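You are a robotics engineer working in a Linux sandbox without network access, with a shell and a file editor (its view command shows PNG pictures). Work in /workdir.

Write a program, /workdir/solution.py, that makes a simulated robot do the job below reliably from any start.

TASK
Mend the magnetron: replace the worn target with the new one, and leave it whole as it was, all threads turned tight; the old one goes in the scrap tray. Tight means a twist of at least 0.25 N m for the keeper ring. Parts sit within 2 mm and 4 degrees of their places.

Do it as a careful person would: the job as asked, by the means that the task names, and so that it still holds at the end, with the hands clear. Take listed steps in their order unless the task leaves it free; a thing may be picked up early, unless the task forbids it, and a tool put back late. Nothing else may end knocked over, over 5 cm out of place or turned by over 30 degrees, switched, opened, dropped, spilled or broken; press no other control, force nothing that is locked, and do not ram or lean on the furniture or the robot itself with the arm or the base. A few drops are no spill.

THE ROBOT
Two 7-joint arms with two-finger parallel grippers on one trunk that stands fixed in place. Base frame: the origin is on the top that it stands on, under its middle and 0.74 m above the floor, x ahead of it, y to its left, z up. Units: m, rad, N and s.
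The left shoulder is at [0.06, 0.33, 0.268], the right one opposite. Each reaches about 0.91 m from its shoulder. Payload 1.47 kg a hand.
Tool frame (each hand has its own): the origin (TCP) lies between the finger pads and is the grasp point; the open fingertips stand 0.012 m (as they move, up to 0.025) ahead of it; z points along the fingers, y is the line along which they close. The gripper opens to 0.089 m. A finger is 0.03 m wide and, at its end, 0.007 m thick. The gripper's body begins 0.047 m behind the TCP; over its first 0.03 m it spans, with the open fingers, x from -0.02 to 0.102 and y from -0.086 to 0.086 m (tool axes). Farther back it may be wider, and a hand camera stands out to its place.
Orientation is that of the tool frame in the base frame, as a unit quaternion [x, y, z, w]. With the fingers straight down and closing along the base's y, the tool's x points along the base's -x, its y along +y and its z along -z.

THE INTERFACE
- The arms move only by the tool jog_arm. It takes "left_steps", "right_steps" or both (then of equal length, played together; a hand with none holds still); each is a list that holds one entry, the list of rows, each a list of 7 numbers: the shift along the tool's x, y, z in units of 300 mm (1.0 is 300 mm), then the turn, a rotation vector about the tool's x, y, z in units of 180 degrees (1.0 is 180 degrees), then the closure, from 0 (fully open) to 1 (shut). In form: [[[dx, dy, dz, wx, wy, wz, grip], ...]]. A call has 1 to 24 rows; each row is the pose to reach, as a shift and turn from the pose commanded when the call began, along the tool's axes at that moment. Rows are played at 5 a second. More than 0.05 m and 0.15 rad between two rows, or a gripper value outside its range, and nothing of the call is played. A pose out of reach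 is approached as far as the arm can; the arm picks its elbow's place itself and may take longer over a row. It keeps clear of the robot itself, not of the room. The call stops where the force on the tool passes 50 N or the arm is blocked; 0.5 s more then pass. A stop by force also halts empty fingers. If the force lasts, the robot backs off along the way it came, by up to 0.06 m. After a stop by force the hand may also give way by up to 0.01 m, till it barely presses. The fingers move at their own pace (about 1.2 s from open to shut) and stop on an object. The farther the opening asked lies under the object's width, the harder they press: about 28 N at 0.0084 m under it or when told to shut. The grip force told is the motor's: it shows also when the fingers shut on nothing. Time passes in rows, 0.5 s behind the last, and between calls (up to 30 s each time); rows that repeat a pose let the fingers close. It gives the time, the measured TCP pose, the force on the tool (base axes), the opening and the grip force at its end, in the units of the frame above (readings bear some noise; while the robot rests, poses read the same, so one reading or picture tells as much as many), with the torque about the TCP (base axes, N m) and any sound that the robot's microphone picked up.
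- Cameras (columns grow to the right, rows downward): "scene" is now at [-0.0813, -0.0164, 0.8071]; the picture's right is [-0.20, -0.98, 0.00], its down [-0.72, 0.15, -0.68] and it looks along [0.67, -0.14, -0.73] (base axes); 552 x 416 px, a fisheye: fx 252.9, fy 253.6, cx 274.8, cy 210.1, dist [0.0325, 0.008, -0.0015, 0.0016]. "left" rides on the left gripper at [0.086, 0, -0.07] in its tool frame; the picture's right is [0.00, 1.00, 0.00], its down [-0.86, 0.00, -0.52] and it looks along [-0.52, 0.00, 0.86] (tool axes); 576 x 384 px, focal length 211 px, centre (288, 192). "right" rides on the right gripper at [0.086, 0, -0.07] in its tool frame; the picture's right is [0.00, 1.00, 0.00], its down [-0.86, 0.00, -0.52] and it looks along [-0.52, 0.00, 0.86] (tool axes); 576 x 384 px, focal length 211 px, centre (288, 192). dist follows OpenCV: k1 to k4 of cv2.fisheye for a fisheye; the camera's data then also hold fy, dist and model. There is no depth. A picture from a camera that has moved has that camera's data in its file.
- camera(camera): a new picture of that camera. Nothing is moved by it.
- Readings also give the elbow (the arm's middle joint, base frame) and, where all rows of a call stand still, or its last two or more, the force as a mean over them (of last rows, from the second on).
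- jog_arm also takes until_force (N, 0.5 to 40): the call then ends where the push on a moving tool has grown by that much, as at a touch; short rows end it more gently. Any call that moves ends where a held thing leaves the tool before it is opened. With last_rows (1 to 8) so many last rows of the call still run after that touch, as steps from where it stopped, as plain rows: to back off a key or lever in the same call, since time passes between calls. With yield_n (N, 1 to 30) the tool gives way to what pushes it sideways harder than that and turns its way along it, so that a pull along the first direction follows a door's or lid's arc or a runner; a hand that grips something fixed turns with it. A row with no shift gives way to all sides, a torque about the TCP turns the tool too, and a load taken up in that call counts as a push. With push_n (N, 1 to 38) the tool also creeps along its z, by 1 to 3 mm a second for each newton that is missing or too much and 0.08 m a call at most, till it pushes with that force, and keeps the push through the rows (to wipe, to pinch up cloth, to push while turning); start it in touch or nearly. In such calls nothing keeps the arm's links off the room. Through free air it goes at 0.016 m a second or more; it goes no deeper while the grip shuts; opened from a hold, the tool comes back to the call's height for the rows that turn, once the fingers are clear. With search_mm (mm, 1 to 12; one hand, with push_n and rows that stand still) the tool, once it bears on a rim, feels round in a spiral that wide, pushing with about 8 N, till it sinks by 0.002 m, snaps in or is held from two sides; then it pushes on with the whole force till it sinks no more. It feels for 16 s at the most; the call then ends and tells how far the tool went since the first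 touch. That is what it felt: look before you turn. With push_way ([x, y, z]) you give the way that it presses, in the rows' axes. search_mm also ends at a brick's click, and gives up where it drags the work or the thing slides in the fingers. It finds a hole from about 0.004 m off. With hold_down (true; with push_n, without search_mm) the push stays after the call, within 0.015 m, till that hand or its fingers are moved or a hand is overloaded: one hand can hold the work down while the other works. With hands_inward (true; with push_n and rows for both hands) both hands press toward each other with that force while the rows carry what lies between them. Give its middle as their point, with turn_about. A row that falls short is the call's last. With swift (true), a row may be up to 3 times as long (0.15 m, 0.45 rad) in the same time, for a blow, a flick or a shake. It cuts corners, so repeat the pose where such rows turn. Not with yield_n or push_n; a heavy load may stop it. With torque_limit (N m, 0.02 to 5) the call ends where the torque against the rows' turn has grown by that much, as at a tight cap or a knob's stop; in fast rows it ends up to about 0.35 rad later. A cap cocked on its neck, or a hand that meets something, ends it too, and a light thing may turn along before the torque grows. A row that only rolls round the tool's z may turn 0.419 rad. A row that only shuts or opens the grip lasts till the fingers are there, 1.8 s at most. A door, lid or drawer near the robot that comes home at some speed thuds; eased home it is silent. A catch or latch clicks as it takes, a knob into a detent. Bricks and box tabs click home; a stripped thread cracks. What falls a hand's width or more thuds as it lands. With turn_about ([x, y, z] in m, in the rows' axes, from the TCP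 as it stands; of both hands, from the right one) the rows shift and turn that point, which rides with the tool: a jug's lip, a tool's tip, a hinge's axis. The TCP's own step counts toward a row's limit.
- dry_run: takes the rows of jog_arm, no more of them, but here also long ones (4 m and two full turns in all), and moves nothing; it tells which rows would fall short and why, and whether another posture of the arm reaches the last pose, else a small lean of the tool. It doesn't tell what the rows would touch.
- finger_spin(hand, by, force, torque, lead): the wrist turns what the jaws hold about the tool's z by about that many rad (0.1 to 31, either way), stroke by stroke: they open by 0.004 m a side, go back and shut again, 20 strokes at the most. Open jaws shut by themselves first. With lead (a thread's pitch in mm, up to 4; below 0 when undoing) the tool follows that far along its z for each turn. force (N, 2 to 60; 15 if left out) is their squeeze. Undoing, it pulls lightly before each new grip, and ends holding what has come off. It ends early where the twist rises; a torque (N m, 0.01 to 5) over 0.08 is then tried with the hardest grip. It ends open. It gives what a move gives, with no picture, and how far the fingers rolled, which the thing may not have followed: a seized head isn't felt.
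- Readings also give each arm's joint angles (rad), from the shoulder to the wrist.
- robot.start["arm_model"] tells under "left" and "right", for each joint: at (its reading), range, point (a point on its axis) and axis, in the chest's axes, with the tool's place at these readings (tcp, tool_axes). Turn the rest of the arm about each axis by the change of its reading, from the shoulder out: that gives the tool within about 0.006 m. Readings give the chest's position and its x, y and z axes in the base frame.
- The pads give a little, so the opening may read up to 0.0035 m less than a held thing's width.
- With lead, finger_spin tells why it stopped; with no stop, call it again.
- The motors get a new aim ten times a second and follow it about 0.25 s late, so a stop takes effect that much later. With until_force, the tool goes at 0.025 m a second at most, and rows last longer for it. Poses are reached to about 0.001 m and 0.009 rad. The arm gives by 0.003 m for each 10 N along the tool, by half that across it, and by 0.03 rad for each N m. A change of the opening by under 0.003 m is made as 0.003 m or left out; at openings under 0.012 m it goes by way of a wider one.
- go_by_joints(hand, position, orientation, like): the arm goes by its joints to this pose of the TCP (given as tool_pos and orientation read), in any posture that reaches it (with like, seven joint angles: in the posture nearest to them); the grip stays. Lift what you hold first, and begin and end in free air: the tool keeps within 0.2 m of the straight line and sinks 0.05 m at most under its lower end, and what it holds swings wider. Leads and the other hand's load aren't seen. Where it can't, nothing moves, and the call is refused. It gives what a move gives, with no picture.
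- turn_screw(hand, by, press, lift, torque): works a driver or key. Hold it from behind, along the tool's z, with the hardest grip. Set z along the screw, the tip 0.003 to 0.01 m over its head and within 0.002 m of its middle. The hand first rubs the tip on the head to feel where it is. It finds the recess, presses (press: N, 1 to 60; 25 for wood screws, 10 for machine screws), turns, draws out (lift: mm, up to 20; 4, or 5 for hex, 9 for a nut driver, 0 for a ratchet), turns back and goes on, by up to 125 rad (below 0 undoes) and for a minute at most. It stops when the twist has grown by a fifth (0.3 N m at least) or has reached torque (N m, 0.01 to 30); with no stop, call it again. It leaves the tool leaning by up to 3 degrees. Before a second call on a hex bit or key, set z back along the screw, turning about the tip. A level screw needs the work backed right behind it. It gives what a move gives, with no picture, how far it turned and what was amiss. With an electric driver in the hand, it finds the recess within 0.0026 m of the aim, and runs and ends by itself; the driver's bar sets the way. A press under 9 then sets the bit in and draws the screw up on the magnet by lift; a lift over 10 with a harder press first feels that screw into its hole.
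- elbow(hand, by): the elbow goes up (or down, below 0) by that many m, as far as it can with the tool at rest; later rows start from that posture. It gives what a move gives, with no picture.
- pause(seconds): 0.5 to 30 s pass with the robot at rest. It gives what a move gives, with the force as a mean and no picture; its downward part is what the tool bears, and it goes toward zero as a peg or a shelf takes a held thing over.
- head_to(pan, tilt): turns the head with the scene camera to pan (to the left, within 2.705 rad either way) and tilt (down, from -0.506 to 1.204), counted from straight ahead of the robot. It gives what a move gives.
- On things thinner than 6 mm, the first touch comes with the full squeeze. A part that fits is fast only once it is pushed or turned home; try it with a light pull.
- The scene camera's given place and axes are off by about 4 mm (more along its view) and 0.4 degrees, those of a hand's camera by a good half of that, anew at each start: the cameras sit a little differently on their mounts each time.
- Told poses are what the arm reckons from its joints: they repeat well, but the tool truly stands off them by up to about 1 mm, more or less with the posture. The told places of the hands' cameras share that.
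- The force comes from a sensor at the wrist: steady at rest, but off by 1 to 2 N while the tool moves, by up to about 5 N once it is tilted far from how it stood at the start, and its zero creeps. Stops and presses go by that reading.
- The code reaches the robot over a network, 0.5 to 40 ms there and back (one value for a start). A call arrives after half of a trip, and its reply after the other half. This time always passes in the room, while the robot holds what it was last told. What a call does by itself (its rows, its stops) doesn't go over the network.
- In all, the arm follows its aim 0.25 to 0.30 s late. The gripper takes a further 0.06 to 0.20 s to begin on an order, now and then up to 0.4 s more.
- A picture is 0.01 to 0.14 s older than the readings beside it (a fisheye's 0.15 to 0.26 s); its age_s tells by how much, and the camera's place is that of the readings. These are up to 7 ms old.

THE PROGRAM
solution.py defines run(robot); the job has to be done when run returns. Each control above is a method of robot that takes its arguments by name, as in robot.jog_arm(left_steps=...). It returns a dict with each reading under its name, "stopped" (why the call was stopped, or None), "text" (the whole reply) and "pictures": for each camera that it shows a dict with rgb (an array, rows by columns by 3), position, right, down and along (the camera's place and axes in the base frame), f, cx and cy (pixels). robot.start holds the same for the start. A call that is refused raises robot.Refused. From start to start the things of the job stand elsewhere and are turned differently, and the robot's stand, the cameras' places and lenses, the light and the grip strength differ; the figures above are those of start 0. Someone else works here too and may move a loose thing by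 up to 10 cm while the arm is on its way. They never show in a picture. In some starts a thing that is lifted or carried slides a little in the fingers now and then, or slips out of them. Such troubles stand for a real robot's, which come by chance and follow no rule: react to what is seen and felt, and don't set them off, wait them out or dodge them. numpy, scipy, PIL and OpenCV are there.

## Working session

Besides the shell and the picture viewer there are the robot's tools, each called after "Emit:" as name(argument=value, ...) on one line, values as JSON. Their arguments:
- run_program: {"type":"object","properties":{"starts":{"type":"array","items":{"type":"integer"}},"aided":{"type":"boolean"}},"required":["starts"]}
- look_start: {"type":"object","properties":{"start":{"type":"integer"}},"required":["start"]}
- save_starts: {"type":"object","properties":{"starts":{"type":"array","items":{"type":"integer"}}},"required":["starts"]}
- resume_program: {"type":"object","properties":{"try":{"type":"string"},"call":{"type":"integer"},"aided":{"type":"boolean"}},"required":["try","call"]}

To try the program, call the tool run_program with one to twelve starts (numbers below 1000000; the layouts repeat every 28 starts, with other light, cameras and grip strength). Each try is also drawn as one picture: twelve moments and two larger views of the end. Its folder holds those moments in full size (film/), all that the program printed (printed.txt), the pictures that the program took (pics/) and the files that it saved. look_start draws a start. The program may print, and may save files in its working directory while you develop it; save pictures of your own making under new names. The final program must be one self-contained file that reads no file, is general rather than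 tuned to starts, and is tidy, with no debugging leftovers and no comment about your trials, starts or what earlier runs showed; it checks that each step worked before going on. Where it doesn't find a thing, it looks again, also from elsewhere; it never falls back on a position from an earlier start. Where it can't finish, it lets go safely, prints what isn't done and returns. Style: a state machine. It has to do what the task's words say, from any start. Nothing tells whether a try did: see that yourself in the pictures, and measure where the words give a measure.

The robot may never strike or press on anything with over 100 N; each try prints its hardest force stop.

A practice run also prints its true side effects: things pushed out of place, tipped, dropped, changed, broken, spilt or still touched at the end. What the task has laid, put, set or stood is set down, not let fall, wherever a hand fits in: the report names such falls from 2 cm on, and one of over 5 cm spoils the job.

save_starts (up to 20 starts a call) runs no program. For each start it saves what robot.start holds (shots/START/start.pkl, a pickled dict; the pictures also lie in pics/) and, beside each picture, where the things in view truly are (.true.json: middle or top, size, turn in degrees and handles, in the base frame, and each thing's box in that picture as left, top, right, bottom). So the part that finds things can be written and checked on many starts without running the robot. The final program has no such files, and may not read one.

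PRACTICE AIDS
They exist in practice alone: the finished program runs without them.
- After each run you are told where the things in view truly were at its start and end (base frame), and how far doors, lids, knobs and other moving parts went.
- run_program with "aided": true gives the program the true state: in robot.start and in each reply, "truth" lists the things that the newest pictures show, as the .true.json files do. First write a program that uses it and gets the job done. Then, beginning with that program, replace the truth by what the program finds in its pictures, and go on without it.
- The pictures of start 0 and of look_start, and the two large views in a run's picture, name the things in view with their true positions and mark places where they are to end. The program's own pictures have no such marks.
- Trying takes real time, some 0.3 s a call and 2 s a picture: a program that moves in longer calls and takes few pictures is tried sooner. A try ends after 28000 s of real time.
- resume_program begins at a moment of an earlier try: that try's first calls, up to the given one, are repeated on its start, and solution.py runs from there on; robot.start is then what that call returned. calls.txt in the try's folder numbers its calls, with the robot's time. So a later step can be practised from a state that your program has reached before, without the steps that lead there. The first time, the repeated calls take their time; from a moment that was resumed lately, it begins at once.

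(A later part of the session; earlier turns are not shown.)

Emit:
run_program(starts=[1,4,9,12,17,19], aided=true)

```text
start 1: the program ran to its end; ended at 437 s after 303 calls; force stops 0; side effects: none; picture: runs/019_start1/film.png
truly, at the start (base frame, m): new target middle [0.561, -0.293, 0.014], turned -175.0 degrees; ground shield middle [0.51, -0.19, 0.065], turned 0.0 degrees; dust cover middle [0.51, -0.19, 0.095], turned 0.0 degrees; scrap top [0.763, -0.214, 0.012], turned 70.0 degrees; magnetron leaflet middle [0.613, 0.172, 0.133], turned 7.0 degrees; grey kit board middle [0.51, -0.13, 0.004], turned 0.0 degrees; magnetron middle [0.51, -0.19, 0.038], turned 0.0 degrees
truly, at the end (base frame, m): new target middle [0.509, -0.191, 0.07], turned -175.0 degrees; ground shield middle [0.509, -0.19, 0.065], turned 0.0 degrees; dust cover middle [0.509, -0.19, 0.095], turned 0.0 degrees; worn target middle [0.763, -0.214, 0.019], turned 7.0 degrees; scrap top [0.763, -0.214, 0.012], turned 70.0 degrees; magnetron middle [0.509, -0.19, 0.038], turned 7.0 degrees; grey kit board middle [0.51, -0.13, 0.004], turned 0.0 degrees; scrap tray middle [0.763, -0.214, 0.022], turned 70.0 degrees; magnetron leaflet middle [0.613, 0.172, 0.133], turned 7.0 degrees
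touch new target -1.0 [0.3 0.3 0.2] [-0.2 -0.1] [ 0.063  0.195  0.243  2.218 -0.063  0.733  1.92 ]
   33 after new target new target rel [  0.3  -0.5 -75.9] tilt 0 w 0.0493 Fz -0.1 t 237.7
   35 grip keeper ring keeper ring rel [ -0.1  -0.3 -15.5] tilt 0 w 0.0475 Fz 0.3 t 253.3
   36 pre keeper ring keeper ring rel [  0.1  -0.3 -15.4] tilt 0 w 0.0475 Fz -1.1 t 259.8
   37 hover keeper ring keeper ring rel [  0.1  -0.1 -15.7] tilt 0 w 0.0475 Fz -1.2 t 265.3
  touch keeper ring -0.2 [-0.4  0.3  0.2] [0.  0.2] [ 0.051  0.211  0.255  2.22  -0.08   0.716  1.929]
  do [-0.9  0.1  2.6] 0.8673310972955077
  do [-2.1  0.3  2.9] 0.9004511925214298
  do [-0.9 -1.6  2.8] 0.8933092231196209
  do [ 2.2 -1.   1.8] 0.8951120327766455
  do [-1.3 -0.1  2.6] 0.8933092231196209
  do [ 2.2 -2.6  1.8] 0.9004511925214302
  do [-1.5 -2.1  3. ] 0.8977803661524182
  do [ 0.4 -0.2  0.1] 3.579147512140904
   38 seated ring keeper ring rel [ -0.3   0.3 -11.7] tilt 0 w 0.0598 Fz 0.0 t 356.0
   39 after keeper ring keeper ring rel [  0.7   0.9 -61.4] tilt 0 w 0.0637 Fz -0.2 t 372.8
TIGHT 0.017 the twist at the wrist rose to the torque asked for 5.0
   41 grip ground shield ground shield rel [  0.4   0.1 -20. ] tilt 0 w 0.058 Fz 0.2 t 383.9
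   42 pre ground shield ground shield rel [ -0.4   0.5 -19.8] tilt 1 w 0.058 Fz -0.8 t 389.4
   43 hover ground shield ground shield rel [ -0.3   0.7 -20.4] tilt 0 w 0.058 Fz -0.5 t 398.9
  touch ground shield 0.1 [0.4 0.4 0.4] [0.5 0. ] [ 0.208  0.216  0.096  2.222 -0.03   0.705  1.894]
   44 after ground shield ground shield rel [  0.4  -0.5 -69.8] tilt 0 w 0.0745 Fz -0.2 t 407.0
   46 grip dust cover dust cover rel [ -0.5   0.3 -23.5] tilt 0 w 0.022 Fz 0.2 t 417.1
   47 pre dust cover dust cover rel [  0.1   0.6 -24. ] tilt 0 w 0.022 Fz -0.1 t 422.8
   48 hover dust cover dust cover rel [  0.1   0.1 -24.4] tilt 0 w 0.022 Fz -0.2 t 432.3
  touch dust cover 0.2 [0.  0.3 0.5] [ 0.5 -0.1] [ 0.15   0.152  0.155  2.196 -0.037  0.796  1.901]
   49 after dust cover dust cover rel [  0.1  -0.1 -74.2] tilt 0 w 0.0374 Fz -0.1 t 436.6
END new target [0.509, -0.191, 0.07] -175.0 0
END ground shield [0.509, -0.19, 0.065] 0.0 0
END dust cover [0.509, -0.19, 0.095] 0.0 0
END scrap None 70.0 None
END magnetron [0.509, -0.19, 0.038] 7.0 0
END grey kit board [0.51, -0.13, 0.004] 0.0 0
END magnetron leaflet [0.613, 0.172, 0.133] 7.0 0
END scrap tray [0.763, -0.214, 0.022] 70.0 0
END keeper ring [0.509, -0.19, 0.07] -16.0 0
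END worn target [0.763, -0.214, 0.019] 7.0 0

start 4: the program ran to its end; ended at 187 s after 134 calls; force stops 0; side effects: sh worn was dropped, not set down; picture: runs/019_start4/film.png
truly, at the start (base frame, m): new target middle [0.697, -0.284, 0.015], turned 57.0 degrees; ground shield middle [0.51, -0.19, 0.065], turned 0.0 degrees; dust cover middle [0.51, -0.19, 0.095], turned 0.0 degrees; scrap top [0.66, -0.11, 0.012], turned 0.0 degrees; magnetron leaflet middle [0.566, 0.148, 0.133], turned -3.0 degrees; magnetron middle [0.51, -0.19, 0.038], turned 0.0 degrees; grey kit board middle [0.51, -0.13, 0.004], turned 0.0 degrees; scrap tray middle [0.66, -0.11, 0.022], turned 0.0 degrees
truly, at the end (base frame, m): new target middle [0.697, -0.284, 0.015], turned 57.0 degrees; ground shield middle [0.35, -0.119, 0.031], turned 5.0 degrees; dust cover middle [0.26, -0.19, 0.021], turned 0.0 degrees; keeper ring middle [0.37, -0.221, 0.018], turned -11.0 degrees; worn target middle [0.663, 0.026, 0.015], turned 5.0 degrees; scrap top [0.661, -0.115, 0.012], turned 0.0 degrees; magnetron middle [0.509, -0.191, 0.038], turned 1.0 degrees; magnetron leaflet middle [0.565, 0.15, 0.133], turned -2.0 degrees; grey kit board middle [0.51, -0.13, 0.004], turned 0.0 degrees; scrap tray middle [0.661, -0.115, 0.022], turned 0.0 degrees
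3  1.26] 
calib     t=23.2 p=[ 0.5093 -0.2303  0.1499] yaw=4.701 tilt=[ 0.003 -0.003] w=0.0888 ff=0.0 F=[0.2 0.  0.7] M=[0.01 0.03 0.  ] q=[-1.86 -0.14  2.06  2.2   0.17  0.89 -1.47] 
   10 grip dust cover dust cover rel [  0.1  -0.2 -23.6] tilt 0 w 0.0221 Fz 0.3 t 34.2
   11 pre dust cover dust cover rel [ -0.3   0.3 -24.3] tilt 1 w 0.0221 Fz -0.1 t 39.8
   12 hover dust cover dust cover rel [  0.4  -0.5 -24.9] tilt 0 w 0.0221 Fz 0.5 t 42.4
  touch dust cover 0.1 [-0.2  0.1  0.1] [ 0.3 -0.3] [-0.042 -0.485  0.848  2.998  0.686  0.592  1.716]
   13 after dust cover dust cover rel [  0.4   0.1 -74.2] tilt 0 w 0.0375 Fz 0.1 t 46.7
   15 grip ground shield ground shield rel [  0.1   0.1 -20.6] tilt 0 w 0.058 Fz 0.7 t 57.6
   16 pre ground shield ground shield rel [  0.4   0.8 -21.9] tilt 0 w 0.0577 Fz -0.7 t 63.3
   17 hover ground shield ground shield rel [  0.7   1.3 -21.8] tilt 0 w 0.0577 Fz -0.9 t 65.4
  touch ground shield 0.9 [ 1.1 -0.3  0.3] [-0.2  0.2] [-0.431 -0.026  1.066  2.651  0.044  0.503  2.161]
   18 after ground shield ground shield rel [ -0.2   1.1 -71.6] tilt 0 w 0.0739 Fz -0.2 t 69.3
   20 grip keeper ring keeper ring rel [  0.2   0.1 -15.5] tilt 0 w 0.0476 Fz 1.0 t 77.6
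ff 27.9
  undo 0.001 [ 0.1  3.6 -2.2]
  undo 0.0008 [-2.4 -0.7 -5.9]
  undo 0.0008 [-1.6  2.4 -5.4]
  undo 0.001 [-3.   2.6 -2.1]
  undo 0.0006 [-0.8  3.2 -2.8]
  undo 0.0007 [-2.6  2.  -2.7]
  undo 0.0071 [-0.4  1.  -0.9]
   21 pre keeper ring keeper ring rel [  0.4  -0.6 -21.1] tilt 0 w 0.0468 Fz -0.4 t 165.6
   22 hover keeper ring keeper ring rel [  0.   -0.9 -21.4] tilt 0 w 0.0468 Fz -0.4 t 168.0
  touch keeper ring 5.8 [-0.7  0.3  0.7] [0.  0.1] [-0.166 -0.059  0.518  2.754  0.077  0.44   1.85 ]
   23 after keeper ring keeper ring rel [  0.5  -1.6 -71.3] tilt 0 w 0.0644 Fz 0.5 t 171.2
   25 grip worn target worn target rel [  0.3   0.2 -22. ] tilt 0 w 0.0328 Fz 1.0 t 177.7
   MOVED scrap tray [0.66, -0.11, 0.022] [0.661, -0.115, 0.022] 0
   26 pre worn target worn target rel [   3.1   85.5 -129.2] tilt 0 w 0.0003 Fz 0.3 t 183.6
LOST worn target
END new target [0.697, -0.284, 0.015] 57.0 0
END ground shield [0.35, -0.119, 0.031] 5.0 0
END dust cover [0.26, -0.19, 0.021] 0.0 0
END scrap None 0.0 None
END magnetron [0.509, -0.191, 0.038] 1.0 0
END magnetron leaflet [0.565, 0.15, 0.133] -2.0 0
END grey kit board [0.51, -0.13, 0.004] 0.0 0
END scrap tray [0.661, -0.115, 0.022] 0.0 0
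END keeper ring [0.37, -0.221, 0.018] -11.0 0
END worn target [0.663, 0.026, 0.015] 5.0 0

start 9: the program ran to its end; ended at 413 s after 281 calls; force stops 0; side effects: none; picture: runs/019_start9/film.png
truly, at the start (base frame, m): new target middle [0.583, -0.287, 0.015], turned 119.0 degrees; ground shield middle [0.56, -0.19, 0.065], turned 0.0 degrees; dust cover middle [0.56, -0.19, 0.095], turned 0.0 degrees; scrap top [0.723, -0.302, 0.011], turned 169.0 degrees; magnetron middle [0.56, -0.19, 0.038], turned 0.0 degrees; magnetron leaflet middle [0.555, 0.183, 0.133], turned 7.0 degrees; grey kit board middle [0.56, -0.13, 0.004], turned 0.0 degrees
truly, at the end (base frame, m): new target middle [0.559, -0.19, 0.07], turned 123.0 degrees; ground shield middle [0.56, -0.19, 0.065], turned 4.0 degrees; dust cover middle [0.56, -0.19, 0.095], turned -24.0 degrees; worn target middle [0.723, -0.303, 0.017], turned 0.0 degrees; scrap top [0.723, -0.303, 0.011], turned 169.0 degrees; magnetron middle [0.56, -0.19, 0.038], turned 0.0 degrees; grey kit board middle [0.56, -0.13, 0.004], turned 0.0 degrees; scrap tray middle [0.723, -0.304, 0.02], turned 169.0 degrees; magnetron leaflet middle [0.555, 0.183, 0.133], turned 7.0 degrees
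d from two side
   33 after new target new target rel [ -0.6   0.8 -73.4] tilt 0 w 0.0488 Fz 0.1 t 221.6
   35 grip keeper ring keeper ring rel [  0.2   1.1 -15.7] tilt 0 w 0.0468 Fz 0.6 t 228.9
   36 pre keeper ring keeper ring rel [ -0.8   0.9 -16. ] tilt 1 w 0.0468 Fz -0.9 t 234.7
   37 hover keeper ring keeper ring rel [ -0.2   1.  -15.9] tilt 1 w 0.0468 Fz -0.9 t 237.5
  touch keeper ring 3.7 [-0.2 -0.6  0.3] [0.3 0.2] [-1.758 -0.955  1.778  1.939  1.03   1.197  1.183]
  search 0.0 [-0.1 -1.2] hand): it sank and bears again, or is held from two side
  do [-1.4 -0.7  2.5] 0.8673310972955082
  do [-3.6 -3.9  4.9] 0.897780366152418
  do [-3.  -4.6  2.8] 0.8915048555180769
  do [ 0.6 -5.   2.2] 0.8995813013126928
  do [-4.2 -3.8  4.2] 0.8933092231196207
  do [-4.7 -3.8  4.1] 0.8906430856639747
  do [-1.1 -5.   2.7] 0.8933092231196209
  do [-3.9 -0.2  2.1] 3.5912934721349536
   38 seated ring keeper ring rel [ -0.3  -0.8 -13. ] tilt 0 w 0.0596 Fz 0.5 t 338.7
   39 after keeper ring keeper ring rel [  1.   -0.4 -63.3] tilt 0 w 0.0635 Fz 0.4 t 355.5
TIGHT 0.157 the twist at the wrist rose to the torque asked for 12.0
   41 grip ground shield ground shield rel [  0.1   0.3 -20.2] tilt 0 w 0.0576 Fz 0.5 t 370.8
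   42 pre ground shield ground shield rel [ -0.6   0.2 -20.8] tilt 0 w 0.0576 Fz -0.5 t 376.2
   43 hover ground shield ground shield rel [  0.   -0.1 -21. ] tilt 0 w 0.0576 Fz -0.3 t 385.1
  touch ground shield 0.3 [-0.2 -0.8  0.8] [0.  0.1] [-1.751 -1.012  1.761  1.941  1.087  1.223  1.162]
   44 after ground shield ground shield rel [  0.8   1.4 -70.1] tilt 0 w 0.074 Fz 0.1 t 393.0
   46 grip dust cover dust cover rel [ -0.1  -0.1 -24.1] tilt 0 w 0.022 Fz 0.2 t 401.2
   47 pre dust cover dust cover rel [  0.    0.7 -24.6] tilt 0 w 0.022 Fz -0.1 t 407.0
   48 hover dust cover dust cover rel [  0.1   1.  -24.5] tilt 0 w 0.022 Fz 0.0 t 408.8
  touch dust cover -0.1 [-0.9 -0.5  0.7] [ 0.8 -0.4] [-1.733 -0.972  1.7    1.915  1.026  1.278  1.185]
   49 after dust cover dust cover rel [ -0.2  -0.6 -74.5] tilt 0 w 0.0376 Fz 0.0 t 413.3
END new target [0.559, -0.19, 0.07] 123.0 0
END ground shield [0.56, -0.19, 0.065] 4.0 0
END dust cover [0.56, -0.19, 0.095] -24.0 0
END scrap None 169.0 None
END magnetron [0.56, -0.19, 0.038] 0.0 0
END magnetron leaflet [0.555, 0.183, 0.133] 7.0 0
END grey kit board [0.56, -0.13, 0.004] 0.0 0
END scrap tray [0.723, -0.304, 0.02] 169.0 6
END keeper ring [0.56, -0.19, 0.07] -22.0 0
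END worn target [0.723, -0.303, 0.017] 0.0 6

start 12: the program ran to its end; ended at 397 s after 288 calls; force stops 0; side effects: none; picture: runs/019_start12/film.png
truly, at the start (base frame, m): new target middle [0.671, -0.299, 0.012], turned 152.0 degrees; ground shield middle [0.51, -0.19, 0.065], turned 0.0 degrees; dust cover middle [0.51, -0.19, 0.095], turned 0.0 degrees; scrap top [0.69, -0.151, 0.012], turned 147.0 degrees; magnetron leaflet middle [0.517, 0.158, 0.133], turned 5.0 degrees; magnetron middle [0.51, -0.19, 0.038], turned 0.0 degrees; grey kit board middle [0.51, -0.13, 0.004], turned 0.0 degrees; scrap tray middle [0.69, -0.151, 0.022], turned 147.0 degrees
truly, at the end (base frame, m): new target middle [0.509, -0.191, 0.07], turned 145.0 degrees; ground shield middle [0.51, -0.19, 0.065], turned 4.0 degrees; dust cover middle [0.51, -0.189, 0.095], turned 7.0 degrees; worn target middle [0.69, -0.151, 0.019], turned 5.0 degrees; scrap top [0.69, -0.151, 0.012], turned 147.0 degrees; magnetron middle [0.51, -0.19, 0.038], turned 3.0 degrees; grey kit board middle [0.51, -0.13, 0.004], turned 0.0 degrees; scrap tray middle [0.69, -0.151, 0.022], turned 147.0 degrees; magnetron leaflet middle [0.517, 0.158, 0.133], turned 5.0 degrees
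 -1.  -21.7] tilt 20 w 0.0323 Fz -1.1 t 223.6
  touch new target -2.3 [ 0.4 -0.1  0.1] [-0.2  0. ] [-0.164  0.216  0.475  2.211 -0.145  0.742  1.976]
   33 after new target new target rel [ -0.7  -0.7 -76.2] tilt 0 w 0.0486 Fz -0.3 t 227.8
   35 grip keeper ring keeper ring rel [ -0.1   0.1 -15.7] tilt 0 w 0.0474 Fz 2.7 t 243.9
   36 pre keeper ring keeper ring rel [  0.3  -0.3 -15.9] tilt 0 w 0.0474 Fz -0.8 t 249.3
   37 hover keeper ring keeper ring rel [ -0.1  -0.1 -15.5] tilt 0 w 0.0474 Fz -0.8 t 255.7
  touch keeper ring -0.1 [-0.4 -0.2  0.6] [-0.2  0.1] [-0.152  0.23   0.463  2.215 -0.154  0.726  1.983]
  do [-1.5 -0.6  3.1] 0.8709594960674685
  do [-3.3 -2.2  3.6] 0.8959778673481411
  do [-0.9 -0.4  3. ] 0.899581301312693
  do [1.3 2.2 2.3] 0.8933092231196209
  do [-2.5 -2.1  3.9] 0.8959778673481411
  do [-4.1 -3.7  3.9] 0.8959778673481411
  do [-3.2 -1.4  3.6] 0.8959778673481411
  do [-0.2  1.2  0.1] 3.473205581325835
   38 seated ring keeper ring rel [ -0.6   0.5 -12.1] tilt 0 w 0.0595 Fz 0.0 t 345.9
   39 after keeper ring keeper ring rel [  0.4   0.6 -61.5] tilt 0 w 0.0637 Fz 0.3 t 356.1
TIGHT 0.995 None 0.0
   41 grip ground shield ground shield rel [ -0.7  -0.3 -19.9] tilt 0 w 0.0576 Fz 1.1 t 363.1
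   42 pre ground shield ground shield rel [ -0.4  -0.7 -20.2] tilt 0 w 0.0576 Fz -0.4 t 368.3
   43 hover ground shield ground shield rel [  0.1  -0.9 -20. ] tilt 0 w 0.0576 Fz -0.6 t 370.0
  touch ground shield 0.0 [-0.6 -0.3  1. ] [0.6 0. ] [0.295 0.22  0.005 2.215 0.    0.709 1.873]
   44 after ground shield ground shield rel [  0.    0.4 -69.6] tilt 0 w 0.0739 Fz 0.3 t 377.7
   46 grip dust cover dust cover rel [  0.    0.2 -24.6] tilt 0 w 0.0221 Fz 0.3 t 385.9
   47 pre dust cover dust cover rel [  0.1   0.3 -24.6] tilt 0 w 0.0218 Fz -0.1 t 391.6
   48 hover dust cover dust cover rel [  0.1   0.9 -24.4] tilt 0 w 0.0218 Fz 0.2 t 393.3
  touch dust cover -0.4 [ 0.  -0.2  1. ] [-0.3  0.5] [ 0.232  0.154  0.073  2.19  -0.019  0.801  1.885]
   49 after dust cover dust cover rel [ -0.2   1.4 -74.5] tilt 0 w 0.0378 Fz 0.1 t 397.4
END new target [0.509, -0.191, 0.07] 145.0 0
END ground shield [0.51, -0.19, 0.065] 4.0 0
END dust cover [0.51, -0.189, 0.095] 7.0 0
END scrap None 147.0 None
END magnetron [0.51, -0.19, 0.038] 3.0 0
END magnetron leaflet [0.517, 0.158, 0.133] 5.0 0
END grey kit board [0.51, -0.13, 0.004] 0.0 0
END scrap tray [0.69, -0.151, 0.022] 147.0 0
END keeper ring [0.51, -0.19, 0.07] -18.0 0
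END worn target [0.69, -0.151, 0.019] 5.0 0

start 17: the program ran to its end; ended at 389 s after 278 calls; force stops 0; side effects: none; picture: runs/019_start17/film.png
truly, at the start (base frame, m): new target middle [0.557, -0.094, 0.015], turned 73.0 degrees; ground shield middle [0.56, -0.19, 0.065], turned 0.0 degrees; dust cover middle [0.56, -0.19, 0.095], turned 0.0 degrees; scrap top [0.728, -0.256, 0.012], turned 71.0 degrees; magnetron leaflet middle [0.557, 0.155, 0.133], turned 4.0 degrees; magnetron middle [0.56, -0.19, 0.038], turned 0.0 degrees; grey kit board middle [0.56, -0.13, 0.004], turned 0.0 degrees
truly, at the end (base frame, m): new target middle [0.56, -0.19, 0.07], turned 73.0 degrees; ground shield middle [0.56, -0.19, 0.065], turned 0.0 degrees; dust cover middle [0.56, -0.191, 0.095], turned 0.0 degrees; worn target middle [0.728, -0.256, 0.019], turned 0.0 degrees; scrap top [0.728, -0.256, 0.012], turned 71.0 degrees; magnetron middle [0.56, -0.19, 0.038], turned 0.0 degrees; grey kit board middle [0.56, -0.13, 0.004], turned 0.0 degrees; scrap tray middle [0.728, -0.256, 0.022], turned 71.0 degrees; magnetron leaflet middle [0.557, 0.155, 0.133], turned 4.0 degrees
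8.9
  touch new target 0.1 [-0.4  0.1  0.7] [0.2 0. ] [-1.759 -0.958  1.778  1.936  1.031  1.203  1.18 ]
   33 after new target new target rel [ -0.2  -0.9 -72.7] tilt 0 w 0.0493 Fz 0.5 t 213.0
   35 grip keeper ring keeper ring rel [  0.6  -0.3 -15.8] tilt 0 w 0.0467 Fz 0.9 t 220.1
   36 pre keeper ring keeper ring rel [ -0.3  -0.9 -15.9] tilt 0 w 0.0467 Fz -0.2 t 225.7
   37 hover keeper ring keeper ring rel [  0.2  -0.9 -15.8] tilt 0 w 0.0467 Fz -0.6 t 227.5
  touch keeper ring -0.2 [0.4 0.3 0.5] [-0.3  0.4] [-1.758 -0.951  1.789  1.946  1.033  1.183  1.187]
  do [-0.4  0.2  3.1] 0.8691460605430352
  do [-0.6 -0.2  2.8] 0.8977803661524182
  do [-0.7 -0.2  3. ] 0.8959778673481409
  do [-1.  -2.2  4.9] 0.8977803661524182
  do [-2.8 -3.2  5.3] 0.897780366152418
  do [-0.6 -2.5  3.2] 0.8888384198021979
  do [-5.2 -2.1  4.4] 0.8977803661524184
  do [-2.2 -0.9  1.3] 3.593242347016953
   38 seated ring keeper ring rel [  0.3   0.2 -12.2] tilt 0 w 0.0597 Fz 0.3 t 318.8
   39 after keeper ring keeper ring rel [  1.    0.5 -62.8] tilt 0 w 0.0635 Fz 0.1 t 335.4
TIGHT 0.157 the twist at the wrist rose to the torque asked for 11.0
   41 grip ground shield ground shield rel [  0.1  -0.1 -19.9] tilt 0 w 0.058 Fz 0.6 t 347.7
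   42 pre ground shield ground shield rel [ -0.1  -0.3 -20. ] tilt 0 w 0.058 Fz 0.3 t 353.0
   43 hover ground shield ground shield rel [ -0.1   0.1 -19.4] tilt 0 w 0.058 Fz -0.2 t 361.5
  touch ground shield 0.2 [ 0.1 -0.1  1. ] [ 0.1 -0.5] [-1.749 -1.019  1.756  1.944  1.098  1.223  1.155]
   44 after ground shield ground shield rel [  0.2  -0.3 -70. ] tilt 0 w 0.0745 Fz 0.5 t 369.2
   46 grip dust cover dust cover rel [ -0.2  -0.3 -23.9] tilt 0 w 0.022 Fz 0.6 t 377.3
   47 pre dust cover dust cover rel [  0.4  -0.9 -24.1] tilt 0 w 0.022 Fz 0.2 t 383.1
   48 hover dust cover dust cover rel [  0.   -1.  -23.7] tilt 0 w 0.022 Fz 0.6 t 384.9
  touch dust cover -0.4 [ 0.3 -0.2  1. ] [ 0.2 -0.2] [-1.731 -0.965  1.703  1.922  1.028  1.269  1.183]
   49 after dust cover dust cover rel [  0.1  -1.5 -74. ] tilt 0 w 0.0377 Fz 0.1 t 389.3
END new target [0.56, -0.19, 0.07] 73.0 0
END ground shield [0.56, -0.19, 0.065] 0.0 0
END dust cover [0.56, -0.191, 0.095] 0.0 0
END scrap None 71.0 None
END magnetron [0.56, -0.19, 0.038] 0.0 0
END magnetron leaflet [0.557, 0.155, 0.133] 4.0 0
END grey kit board [0.56, -0.13, 0.004] 0.0 0
END scrap tray [0.728, -0.256, 0.022] 71.0 0
END keeper ring [0.56, -0.19, 0.07] -22.0 0
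END worn target [0.728, -0.256, 0.019] 0.0 0

start 19: the program ran to its end; ended at 176 s after 115 calls; force stops 0; side effects: none; picture: runs/019_start19/film.png
truly, at the start (base frame, m): new target middle [0.756, -0.158, 0.015], turned 51.0 degrees; ground shield middle [0.51, -0.19, 0.065], turned 0.0 degrees; dust cover middle [0.51, -0.19, 0.095], turned 0.0 degrees; scrap top [0.677, -0.298, 0.011], turned -5.0 degrees; magnetron leaflet middle [0.473, 0.151, 0.133], turned 1.0 degrees; grey kit board middle [0.51, -0.13, 0.004], turned 0.0 degrees; magnetron middle [0.51, -0.19, 0.038], turned 0.0 degrees; scrap tray middle [0.677, -0.299, 0.021], turned -5.0 degrees
truly, at the end (base frame, m): new target middle [0.756, -0.158, 0.015], turned 51.0 degrees; ground shield middle [0.351, -0.12, 0.031], turned 0.0 degrees; dust cover middle [0.26, -0.19, 0.021], turned -4.0 degrees; keeper ring middle [0.41, -0.177, 0.018], turned -161.0 degrees; worn target middle [0.51, -0.19, 0.071], turned 0.0 degrees; scrap top [0.677, -0.298, 0.011], turned -4.0 degrees; magnetron middle [0.51, -0.19, 0.038], turned 0.0 degrees; magnetron leaflet middle [0.473, 0.151, 0.133], turned 1.0 degrees; grey kit board middle [0.51, -0.13, 0.004], turned 0.0 degrees; scrap tray middle [0.677, -0.299, 0.021], turned -4.0 degrees
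left      t=3.0 p=[0.4993 0.1805 0.4006] yaw=6.281 tilt=[0.    0.002] w=0.0887 ff=0.1 F=[ 0.2  0.1 -0.1] M=[-0.02  0.03  0.  ] q=[ 0.27 -0.02  0.06  1.57  0.    1.59 -2.82] 
survey    t=5.3 p=[ 0.5001 -0.2801  0.3002] yaw=1.571 tilt=[-0.001  0.001] w=0.0887 ff=0.1 F=[-0.1  0.1  0.2] M=[-0.01 -0.01  0.  ] q=[-1.39 -0.55  1.21  1.94  0.52  1.43  1.26] 
calib     t=21.5 p=[ 0.5094 -0.2302  0.1497] yaw=4.705 tilt=[ 0.003 -0.006] w=0.0887 ff=0.1 F=[ 0.1 -0.2  0.3] M=[ 0.02  0.01 -0.01] q=[-1.86 -0.14  2.06  2.2   0.17  0.88 -1.47] 
   10 grip dust cover dust cover rel [  0.   -0.1 -24.2] tilt 0 w 0.022 Fz 0.2 t 35.4
   11 pre dust cover dust cover rel [  0.4   0.1 -24.4] tilt 0 w 0.022 Fz -0.1 t 41.4
   12 hover dust cover dust cover rel [ -0.1  -0.7 -24.4] tilt 0 w 0.022 Fz 0.0 t 44.0
  touch dust cover -0.5 [-0.6 -0.3  1.2] [ 0.  -0.2] [-0.021 -0.478  0.827  3.002  0.663  0.581  1.74 ]
   13 after dust cover dust cover rel [  0.   -0.7 -73.9] tilt 0 w 0.0376 Fz 0.2 t 48.3
   15 grip ground shield ground shield rel [  0.4   0.  -20.5] tilt 0 w 0.058 Fz 0.4 t 59.4
   16 pre ground shield ground shield rel [  0.2  -0.1 -20.4] tilt 0 w 0.058 Fz -0.5 t 65.0
   17 hover ground shield ground shield rel [  0.2   0.1 -20.5] tilt 0 w 0.058 Fz -0.7 t 67.2
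  touch ground shield -0.1 [0.6 0.  0.3] [ 0.4 -0.2] [-0.4   -0.017  1.03   2.649  0.033  0.501  2.173]
   18 after ground shield ground shield rel [  0.5  -0.8 -70.6] tilt 0 w 0.0745 Fz 0.1 t 71.1
   20 grip keeper ring keeper ring rel [  0.2   0.9 -16.3] tilt 0 w 0.0477 Fz 1.9 t 79.5
ff 27.3
  undo 0.0007 [-4.  -0.7 -2.2]
  undo 0.001 [ 0.2  0.8 -3.5]
  undo 0.0009 [ 0.5  0.8 -2.7]
  undo 0.0013 [ 0.8  0.9 -3.1]
  undo 0.0009 [ 0.1  0.3 -2.6]
  undo 0.0006 [ 0.4  0.6 -2.9]
  undo 0.0047 [ 0.2 -0.2 -0.9]
  undo 0.0079 [ 0.2  0.1 -1.1]
   21 pre keeper ring keeper ring rel [  16.6   -3.1 -124.7] tilt 0 w 0.0144 Fz -0.2 t 172.8
LOST keeper ring
END new target [0.756, -0.158, 0.015] 51.0 0
END ground shield [0.351, -0.12, 0.031] 0.0 0
END dust cover [0.26, -0.19, 0.021] -4.0 0
END scrap None -4.0 None
END magnetron [0.51, -0.19, 0.038] 0.0 0
END magnetron leaflet [0.473, 0.151, 0.133] 1.0 0
END grey kit board [0.51, -0.13, 0.004] 0.0 0
END scrap tray [0.677, -0.299, 0.021] -4.0 7
END keeper ring [0.41, -0.177, 0.018] -161.0 0
END worn target [0.51, -0.19, 0.071] 0.0 0
```

```bash
cd /workdir; ls; ls dev runs; cat dev/lib1.py
```

```text
dev
pics
runs
shots
solution.py
start0
v
dev:
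a1.py
e1.py
e10.py
e11.py
e12.py
e13.py
e14.py
e15.py
e2.py
e3.py
e4.py
e5.py
e6.py
e7.py
e8.py
e9.py
geo.py
lib0.py
lib1.py
mont.py

runs:
002_start1
004_start0
005_start0
006_start0
007_start0
008_start0
009_start0
010_start0
011_start0
012_start0
013_start0
014_start0
015_start0
016_start0
017_start0
018_start0
019_start1
019_start12
019_start17
019_start19
019_start4
019_start9
import numpy as np, cv2, pickle
from scipy.spatial.transform import Rotation as Rot

DOWN = np.array([[-1.,0,0],[0,1,0],[0,0,-1]])
Z=np.array([0,0,1.])
def Rz(a): return Rot.from_rotvec([0,0,a]).as_matrix()
def down(yaw=0.): return Rz(yaw) @ DOWN
def wrap(a): return (a+np.pi)%(2*np.pi)-np.pi
def yaw_of(R):
    A=R@DOWN.T
    return np.arctan2(A[1,0]-A[0,1],A[0,0]+A[1,1])

class Arm:
    def __init__(s, robot, hand):
        s.r, s.h = robot, hand
        s.grip = 1 - min(robot.start[hand+'_width'],0.089)/0.089
        s.take(robot.start)
    def take(s, rep):
        s.last = rep
        s.p = np.array(rep[s.h+'_tool_pos'],float)
        s.R = Rot.from_quat(rep[s.h+'_orientation']).as_matrix()
        s.w = rep[s.h+'_width']; s.F=np.array(rep[s.h+'_wrist_force']); s.M=np.array(rep[s.h+'_moment'])
        s.q = np.array(rep[s.h+'_joint angles'])
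        guess=2.8-s.q[6]
        s.yaw=guess+wrap(yaw_of(s.R)-guess)
        return rep
    def say(s, tag, q=False):
        rep=s.last
        tl=np.round(-s.R[:2,2],3)
        st=rep['stopped']
        print(f"{tag:9s} t={rep['time']:.1f} p={np.round(s.p,4)} yaw={s.yaw:.3f} tilt={tl} w={s.w:.4f} ff={rep[s.h+'_finger_force']} F={s.F} M={s.M}"+(f" q={np.round(s.q,2)}" if q else ""), (st or "")[:60])
        keep=[l for l in rep['text'].split('\n') if not l.startswith(('left','right_','right joints','chest','head','time','hardest','stops so','stopped'))]
        if keep: print('      >',' | '.join(keep)[:400])
    def jog(s, rows, **kw):
        return s.take(s.r.jog_arm(**{s.h+'_steps':[[list(map(float,r)) for r in rows]]}, **kw))
    def move(s, p=None, yaw=None, grip=None, step=0.04, turn=0.13, hold=0, **kw):
        p = s.p if p is None else np.array(p,float); yaw = s.yaw if yaw is None else yaw
        if grip is not None: s.grip = grip
        for _ in range(6):
            n = max(1,int(np.ceil(max(np.linalg.norm(p-s.p)/step, abs(yaw-s.yaw)/turn))))
            m = min(n,24-hold, max(1,int(3.0/max(abs(yaw-s.yaw)/n,1e-6))))
            rows=[]
            for k in range(1,m+1):
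                d=s.R.T@(p-s.p)*k/n; w=Rot.from_matrix(s.R.T@down(s.yaw+(yaw-s.yaw)*k/n)).as_rotvec()
                rows.append([*(d/0.3),*(w/np.pi),s.grip])
            rows+= [rows[-1]]*hold
            rep=s.jog(rows,**kw)
            if m==n or rep['stopped'] or 'out of reach' in rep['text']: return rep
        return rep
    def setgrip(s,g,n=1):
        s.grip=g
        return s.jog([[0,0,0,0,0,0,g]]*n)
    def rest(s,t=0.5): return s.take(s.r.pause(seconds=t))

def tip(w):
    y=0.035465-(0.0889-w)/2
    return 0.012+np.sqrt(0.055**2-y*y)-0.042039
def G(w): return float(np.clip(1-w/0.089,0,1))
def truth(rep,names=None):
    for t in rep.get('truth',[]):
        if names is None or any(n==t['name'] or (n in t['name'] and n!='magnetron') for n in names):
            print('     T',t['name'],t.get('centre',t.get('top')),'yaw',t['yaw'],'tilt',t.get('tilt'),t.get('foot_top_z'))
def shot(a,names=None):
    rep=a.r.camera(camera=a.h); truth(rep,names); return rep
def align(a,p,yaw=None,tol=0.00025):
    yaw=a.yaw if yaw is None else yaw
    a.move(p,yaw)
    for k in range(8):
        e=p-a.p
        if np.hypot(*e[:2])<tol: return k
        w=Rot.from_matrix(a.R.T@down(yaw)).as_rotvec()
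        if np.linalg.norm(w)<0.006: w=w*0
        a.jog([[*(a.R.T@(e+0.0016*Z)/0.3),*(w/np.pi),a.grip],[*(a.R.T@e/0.3),*(w/np.pi),a.grip]])
    return 9
def ring_truth(a,name='keeper ring'):
    t=[t for t in a.r.camera(camera='right')['truth'] if t['name']==name]
    return (t[0]['centre'],t[0]['yaw'],t[0]['tilt']) if t else None
```

```bash
cd /workdir; cat dev/a1.py; cat dev/geo.py; cat dev/mont.py
```

```text
Y=np.pi/2
SPEC={'dust cover':(0.025,0.022,0.012),'ground shield':(0.046,0.058,0.022),'keeper ring':(0.020,0.048,0.003),
      'worn target':(0.013,0.033,0.005),'new target':(0.013,0.033,0.005)}
def run(robot):
    a=Arm(robot,'right'); l=Arm(robot,'left'); T={}; n=[0]
    def look(tag,show=()):
        rep=robot.camera(camera='right'); n[0]+=1
        for t in rep['truth']:
            if t['name'] in T and t['name'] not in show and 'centre' in t and np.linalg.norm(np.array(t['centre'])-T[t['name']]['centre'])>0.003:
                print('   MOVED',t['name'],T[t['name']]['centre'],t['centre'],t['tilt'])
            T[t['name']]=t
        pickle.dump((tag,a.p,a.R,a.w,rep['pictures']['right'],rep['truth']),open(f'k{n[0]:02d}.pkl','wb'))
        for s in show: print('  ',n[0],tag,s,'rel',np.round((np.array(T[s]['centre'])-a.p)*1e3,1),'tilt',T[s]['tilt'],'w',a.w,'Fz',a.F[2],'t',a.last['time'])
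    def pos(name): return np.array([*T[name]['centre'][:2],0])
    def foot(name): return T[name]['foot_top_z'][0]
    l.move([l.p[0],l.p[1],0.40]); l.move([0.50,0.18,0.40]); l.say('left',1)
    a.take(robot.go_by_joints(hand='right',position=[0.5,-0.28,0.30],orientation=list(Rot.from_matrix(down(Y)).as_quat()),like=[-1.5,-0.35,1.5,1.9,0.35,1.25,1.3])); a.say('survey',1)
    look('survey'); a.move([0.7,-0.28,0.27],Y); look('survey')
    M=pos('magnetron')
    for yaw,off,z in [(Y,0.05,0.20),(Y,0.05,0.13),(0.5,0.03,0.135),(2.7,0.06,0.135),(3.7,0.01,0.135),(4.7,0.04,0.15)]:
        a.move(M+z*Z+Rz(yaw)@[off,0,0],yaw); look('calib')
    a.say('calib',1)
    def pick(name,tipup=None):
        h,d,up=SPEC[name]; up=tipup or up
        for k in range(3):
            P=pos(name); top=foot(name)+h
            a.move([*a.p[:2],max(a.p[2],0.145)]); a.move(P+[0,0.05,0.145],Y,grip=G(min(d+0.025,0.089)))
            a.move(P+[0,0.05,max(top+0.04,0.10)],Y); look('top '+name)
            if np.linalg.norm(pos(name)-P)<0.005: break
        P=pos(name); a.move(P+(top+0.03)*Z,Y); align(a,P+(foot(name)+up+tip(d))*Z,Y,0.0004)
        a.setgrip(1); look('grip '+name,[name]); return a.p[2]-foot(name)
    def lift(name):
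        a.move(a.p+0.008*Z,step=0.002); a.move(a.p+0.035*Z,step=0.008); a.move([*a.p[:2],max(a.p[2],0.125)])
    def put(name,P,z,hang,seat=False):
        h,d,up=SPEC[name]
        a.move(P+[0,0.05,max(a.p[2],0.115+hang)],Y); look('pre '+name,[name])
        if a.w<d-0.005: print('LOST',name); raise RuntimeError
        if seat:
            P=pos('magnetron'); zc={'dust cover':0.088,'ground shield':0.083,'keeper ring':0.080,'new target':0.068}[name]
            a.move(P+(zc+hang+0.012)*Z,Y); align(a,P+(zc+hang+0.004)*Z,Y); look('hover '+name,[name])
        else:
            if name=='worn target': P=np.array([*T['scrap']['top'][:2],0])
            a.move(P+a.p[2]*Z,Y); a.move(P+(z+hang+0.008)*Z,Y); look('hover '+name,[name])
        a.move(P+(z+hang-0.004)*Z,Y,step=0.002,until_force=3); print('  touch',name,round((a.p[2]-hang-z)*1e3,1),a.F,np.round((a.p-P)[:2]*1e3,1),a.q)
        if seat and a.p[2]-hang-z>0.0015:
            a.jog([[0,0,0,0,0,0,1]]*4,push_n=5,search_mm=3); print('  search',round((a.p[2]-hang-z)*1e3,1),np.round((a.p-P)[:2]*1e3,1),a.last['stopped'][24:80])
    def drop(name):
        a.setgrip(G(min(SPEC[name][1]+0.016,0.089))); a.move(a.p+0.05*Z); look('after '+name,[name])
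    def turn(ang,n,**kw): a.jog([[0,0,0,0,0,ang*j/n/np.pi,1] for j in range(1,n+1)],**kw)
    try:
        h=pick('dust cover'); lift('dust cover'); put('dust cover',M+[-0.25,0,0],0.008,h); drop('dust cover')
        h=pick('ground shield'); lift('ground shield'); put('ground shield',M+[-0.16,0.07,0],0.008,h); drop('ground shield')
        h=pick('keeper ring'); print('ff',a.last['right_finger_force']); z=a.p[2]; M=pos('magnetron')
        for k in range(9):
            a.setgrip(G(0.06)); a.move(M+z*Z,0.9); a.setgrip(1); z0=a.p[2]
            turn(-3.0,10,push_n=3.5,push_way=[0,0,-1]); print('  undo',round(a.p[2]-z0,4),a.F)
            if a.p[2]-z0>0.006: break
            z+=0.0007
        lift('keeper ring'); put('keeper ring',M+[-0.14,-0.03,0],0.008,h); drop('keeper ring')
        h=pick('worn target'); lift('worn target'); put('worn target',np.array([*T['scrap']['top'][:2],0]),0.012,h); drop('worn target')
        h=pick('new target'); lift('new target'); put('new target',M,0.064,h,True); drop('new target')
        h=pick('keeper ring'); lift('keeper ring'); put('keeper ring',M,0.0645,h,True); M=pos('magnetron')
        for k in range(10):
            turn(3.0 if k else 0.7,12 if k else 4,push_n=4,torque_limit=0.22); print('  do',a.F,a.yaw)
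            if a.last['stopped']: break
            a.setgrip(G(0.06)); a.move(M+0.083*Z,3.9); a.setgrip(1)
        a.setgrip(G(0.06)); a.move(M+0.082*Z,2.5); look('seated ring',['keeper ring']); y0=T['keeper ring']['yaw']
        rep=a.take(robot.finger_spin(hand='right',by=1.0,force=60,lead=1.5,torque=0.45)); drop('keeper ring'); print('TIGHT',rep['fingers rolled'],rep['stopped'],y0-T['keeper ring']['yaw'])
        h=pick('ground shield'); lift('ground shield'); put('ground shield',M,0.042,h,True); drop('ground shield')
        h=pick('dust cover'); lift('dust cover'); put('dust cover',M,0.082,h,True); drop('dust cover')
    except RuntimeError:
        a.move([*a.p[:2],0.25],grip=0); look('lost'); a.move([0.5,-0.28,0.3],Y); look('lost')
    for k,t in T.items(): print('END',k,t.get('centre'),t['yaw'],t.get('tilt'))
import numpy as np, json, cv2
def load(path):
    c=json.load(open(path.replace('.png','.json')))
    for k in ('position','right','down','along'): c[k]=np.array(c[k],float)
    c['rgb']=cv2.imread(path)[...,::-1].copy()
    return c
def back(c,u,v,z):
    d=c['along']+c['right']*(u-c['cx'])/c['f']+c['down']*(v-c['cy'])/c['f']
    return c['position']+d*(z-c['position'][2])/d[2]
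def proj(c,P):
    d=np.asarray(P)-c['position']; z=d@c['along']
    return np.stack([c['cx']+c['f']*(d@c['right'])/z,c['cy']+c['f']*(d@c['down'])/z],-1)
def ortho(c,z,x0,x1,y0,y1,res):
    xs=np.arange(x0,x1,res); ys=np.arange(y1,y0,-res)
    X,Y=np.meshgrid(xs,ys); uv=proj(c,np.stack([X,Y,np.full_like(X,z)],-1)).astype(np.float32)
    return cv2.remap(c['rgb'],uv[...,0],uv[...,1],cv2.INTER_CUBIC)
import sys,cv2,numpy as np
# mont.py out scale cols [crop x0,y0,x1,y1] files...
out,sc,cols=sys.argv[1],float(sys.argv[2]),int(sys.argv[3]); fs=sys.argv[4:]
crop=None; rot=False
if fs[0]=='rot': rot=True; fs=fs[1:]
if ',' in fs[0]: crop=list(map(int,fs[0].split(','))); fs=fs[1:]
ims=[]
for f in fs:
    im=cv2.imread(f)
    if crop: im=im[crop[1]:crop[3],crop[0]:crop[2]]
    if rot: im=im[::-1,::-1]
    im=cv2.resize(im,None,fx=sc,fy=sc,interpolation=cv2.INTER_CUBIC)
    cv2.putText(im,'/'.join(f.split('/')[-3::2]) if f.count('/')>1 else f,(3,14),0,0.45,(0,0,255),1)
    ims.append(im)
h=max(i.shape[0] for i in ims); w=max(i.shape[1] for i in ims)
ims=[cv2.copyMakeBorder(i,0,h-i.shape[0],0,w-i.shape[1],0) for i in ims]
while len(ims)%cols: ims.append(ims[0]*0)
cv2.imwrite(out,np.vstack([np.hstack(ims[i:i+cols]) for i in range(0,len(ims),cols)]))
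```

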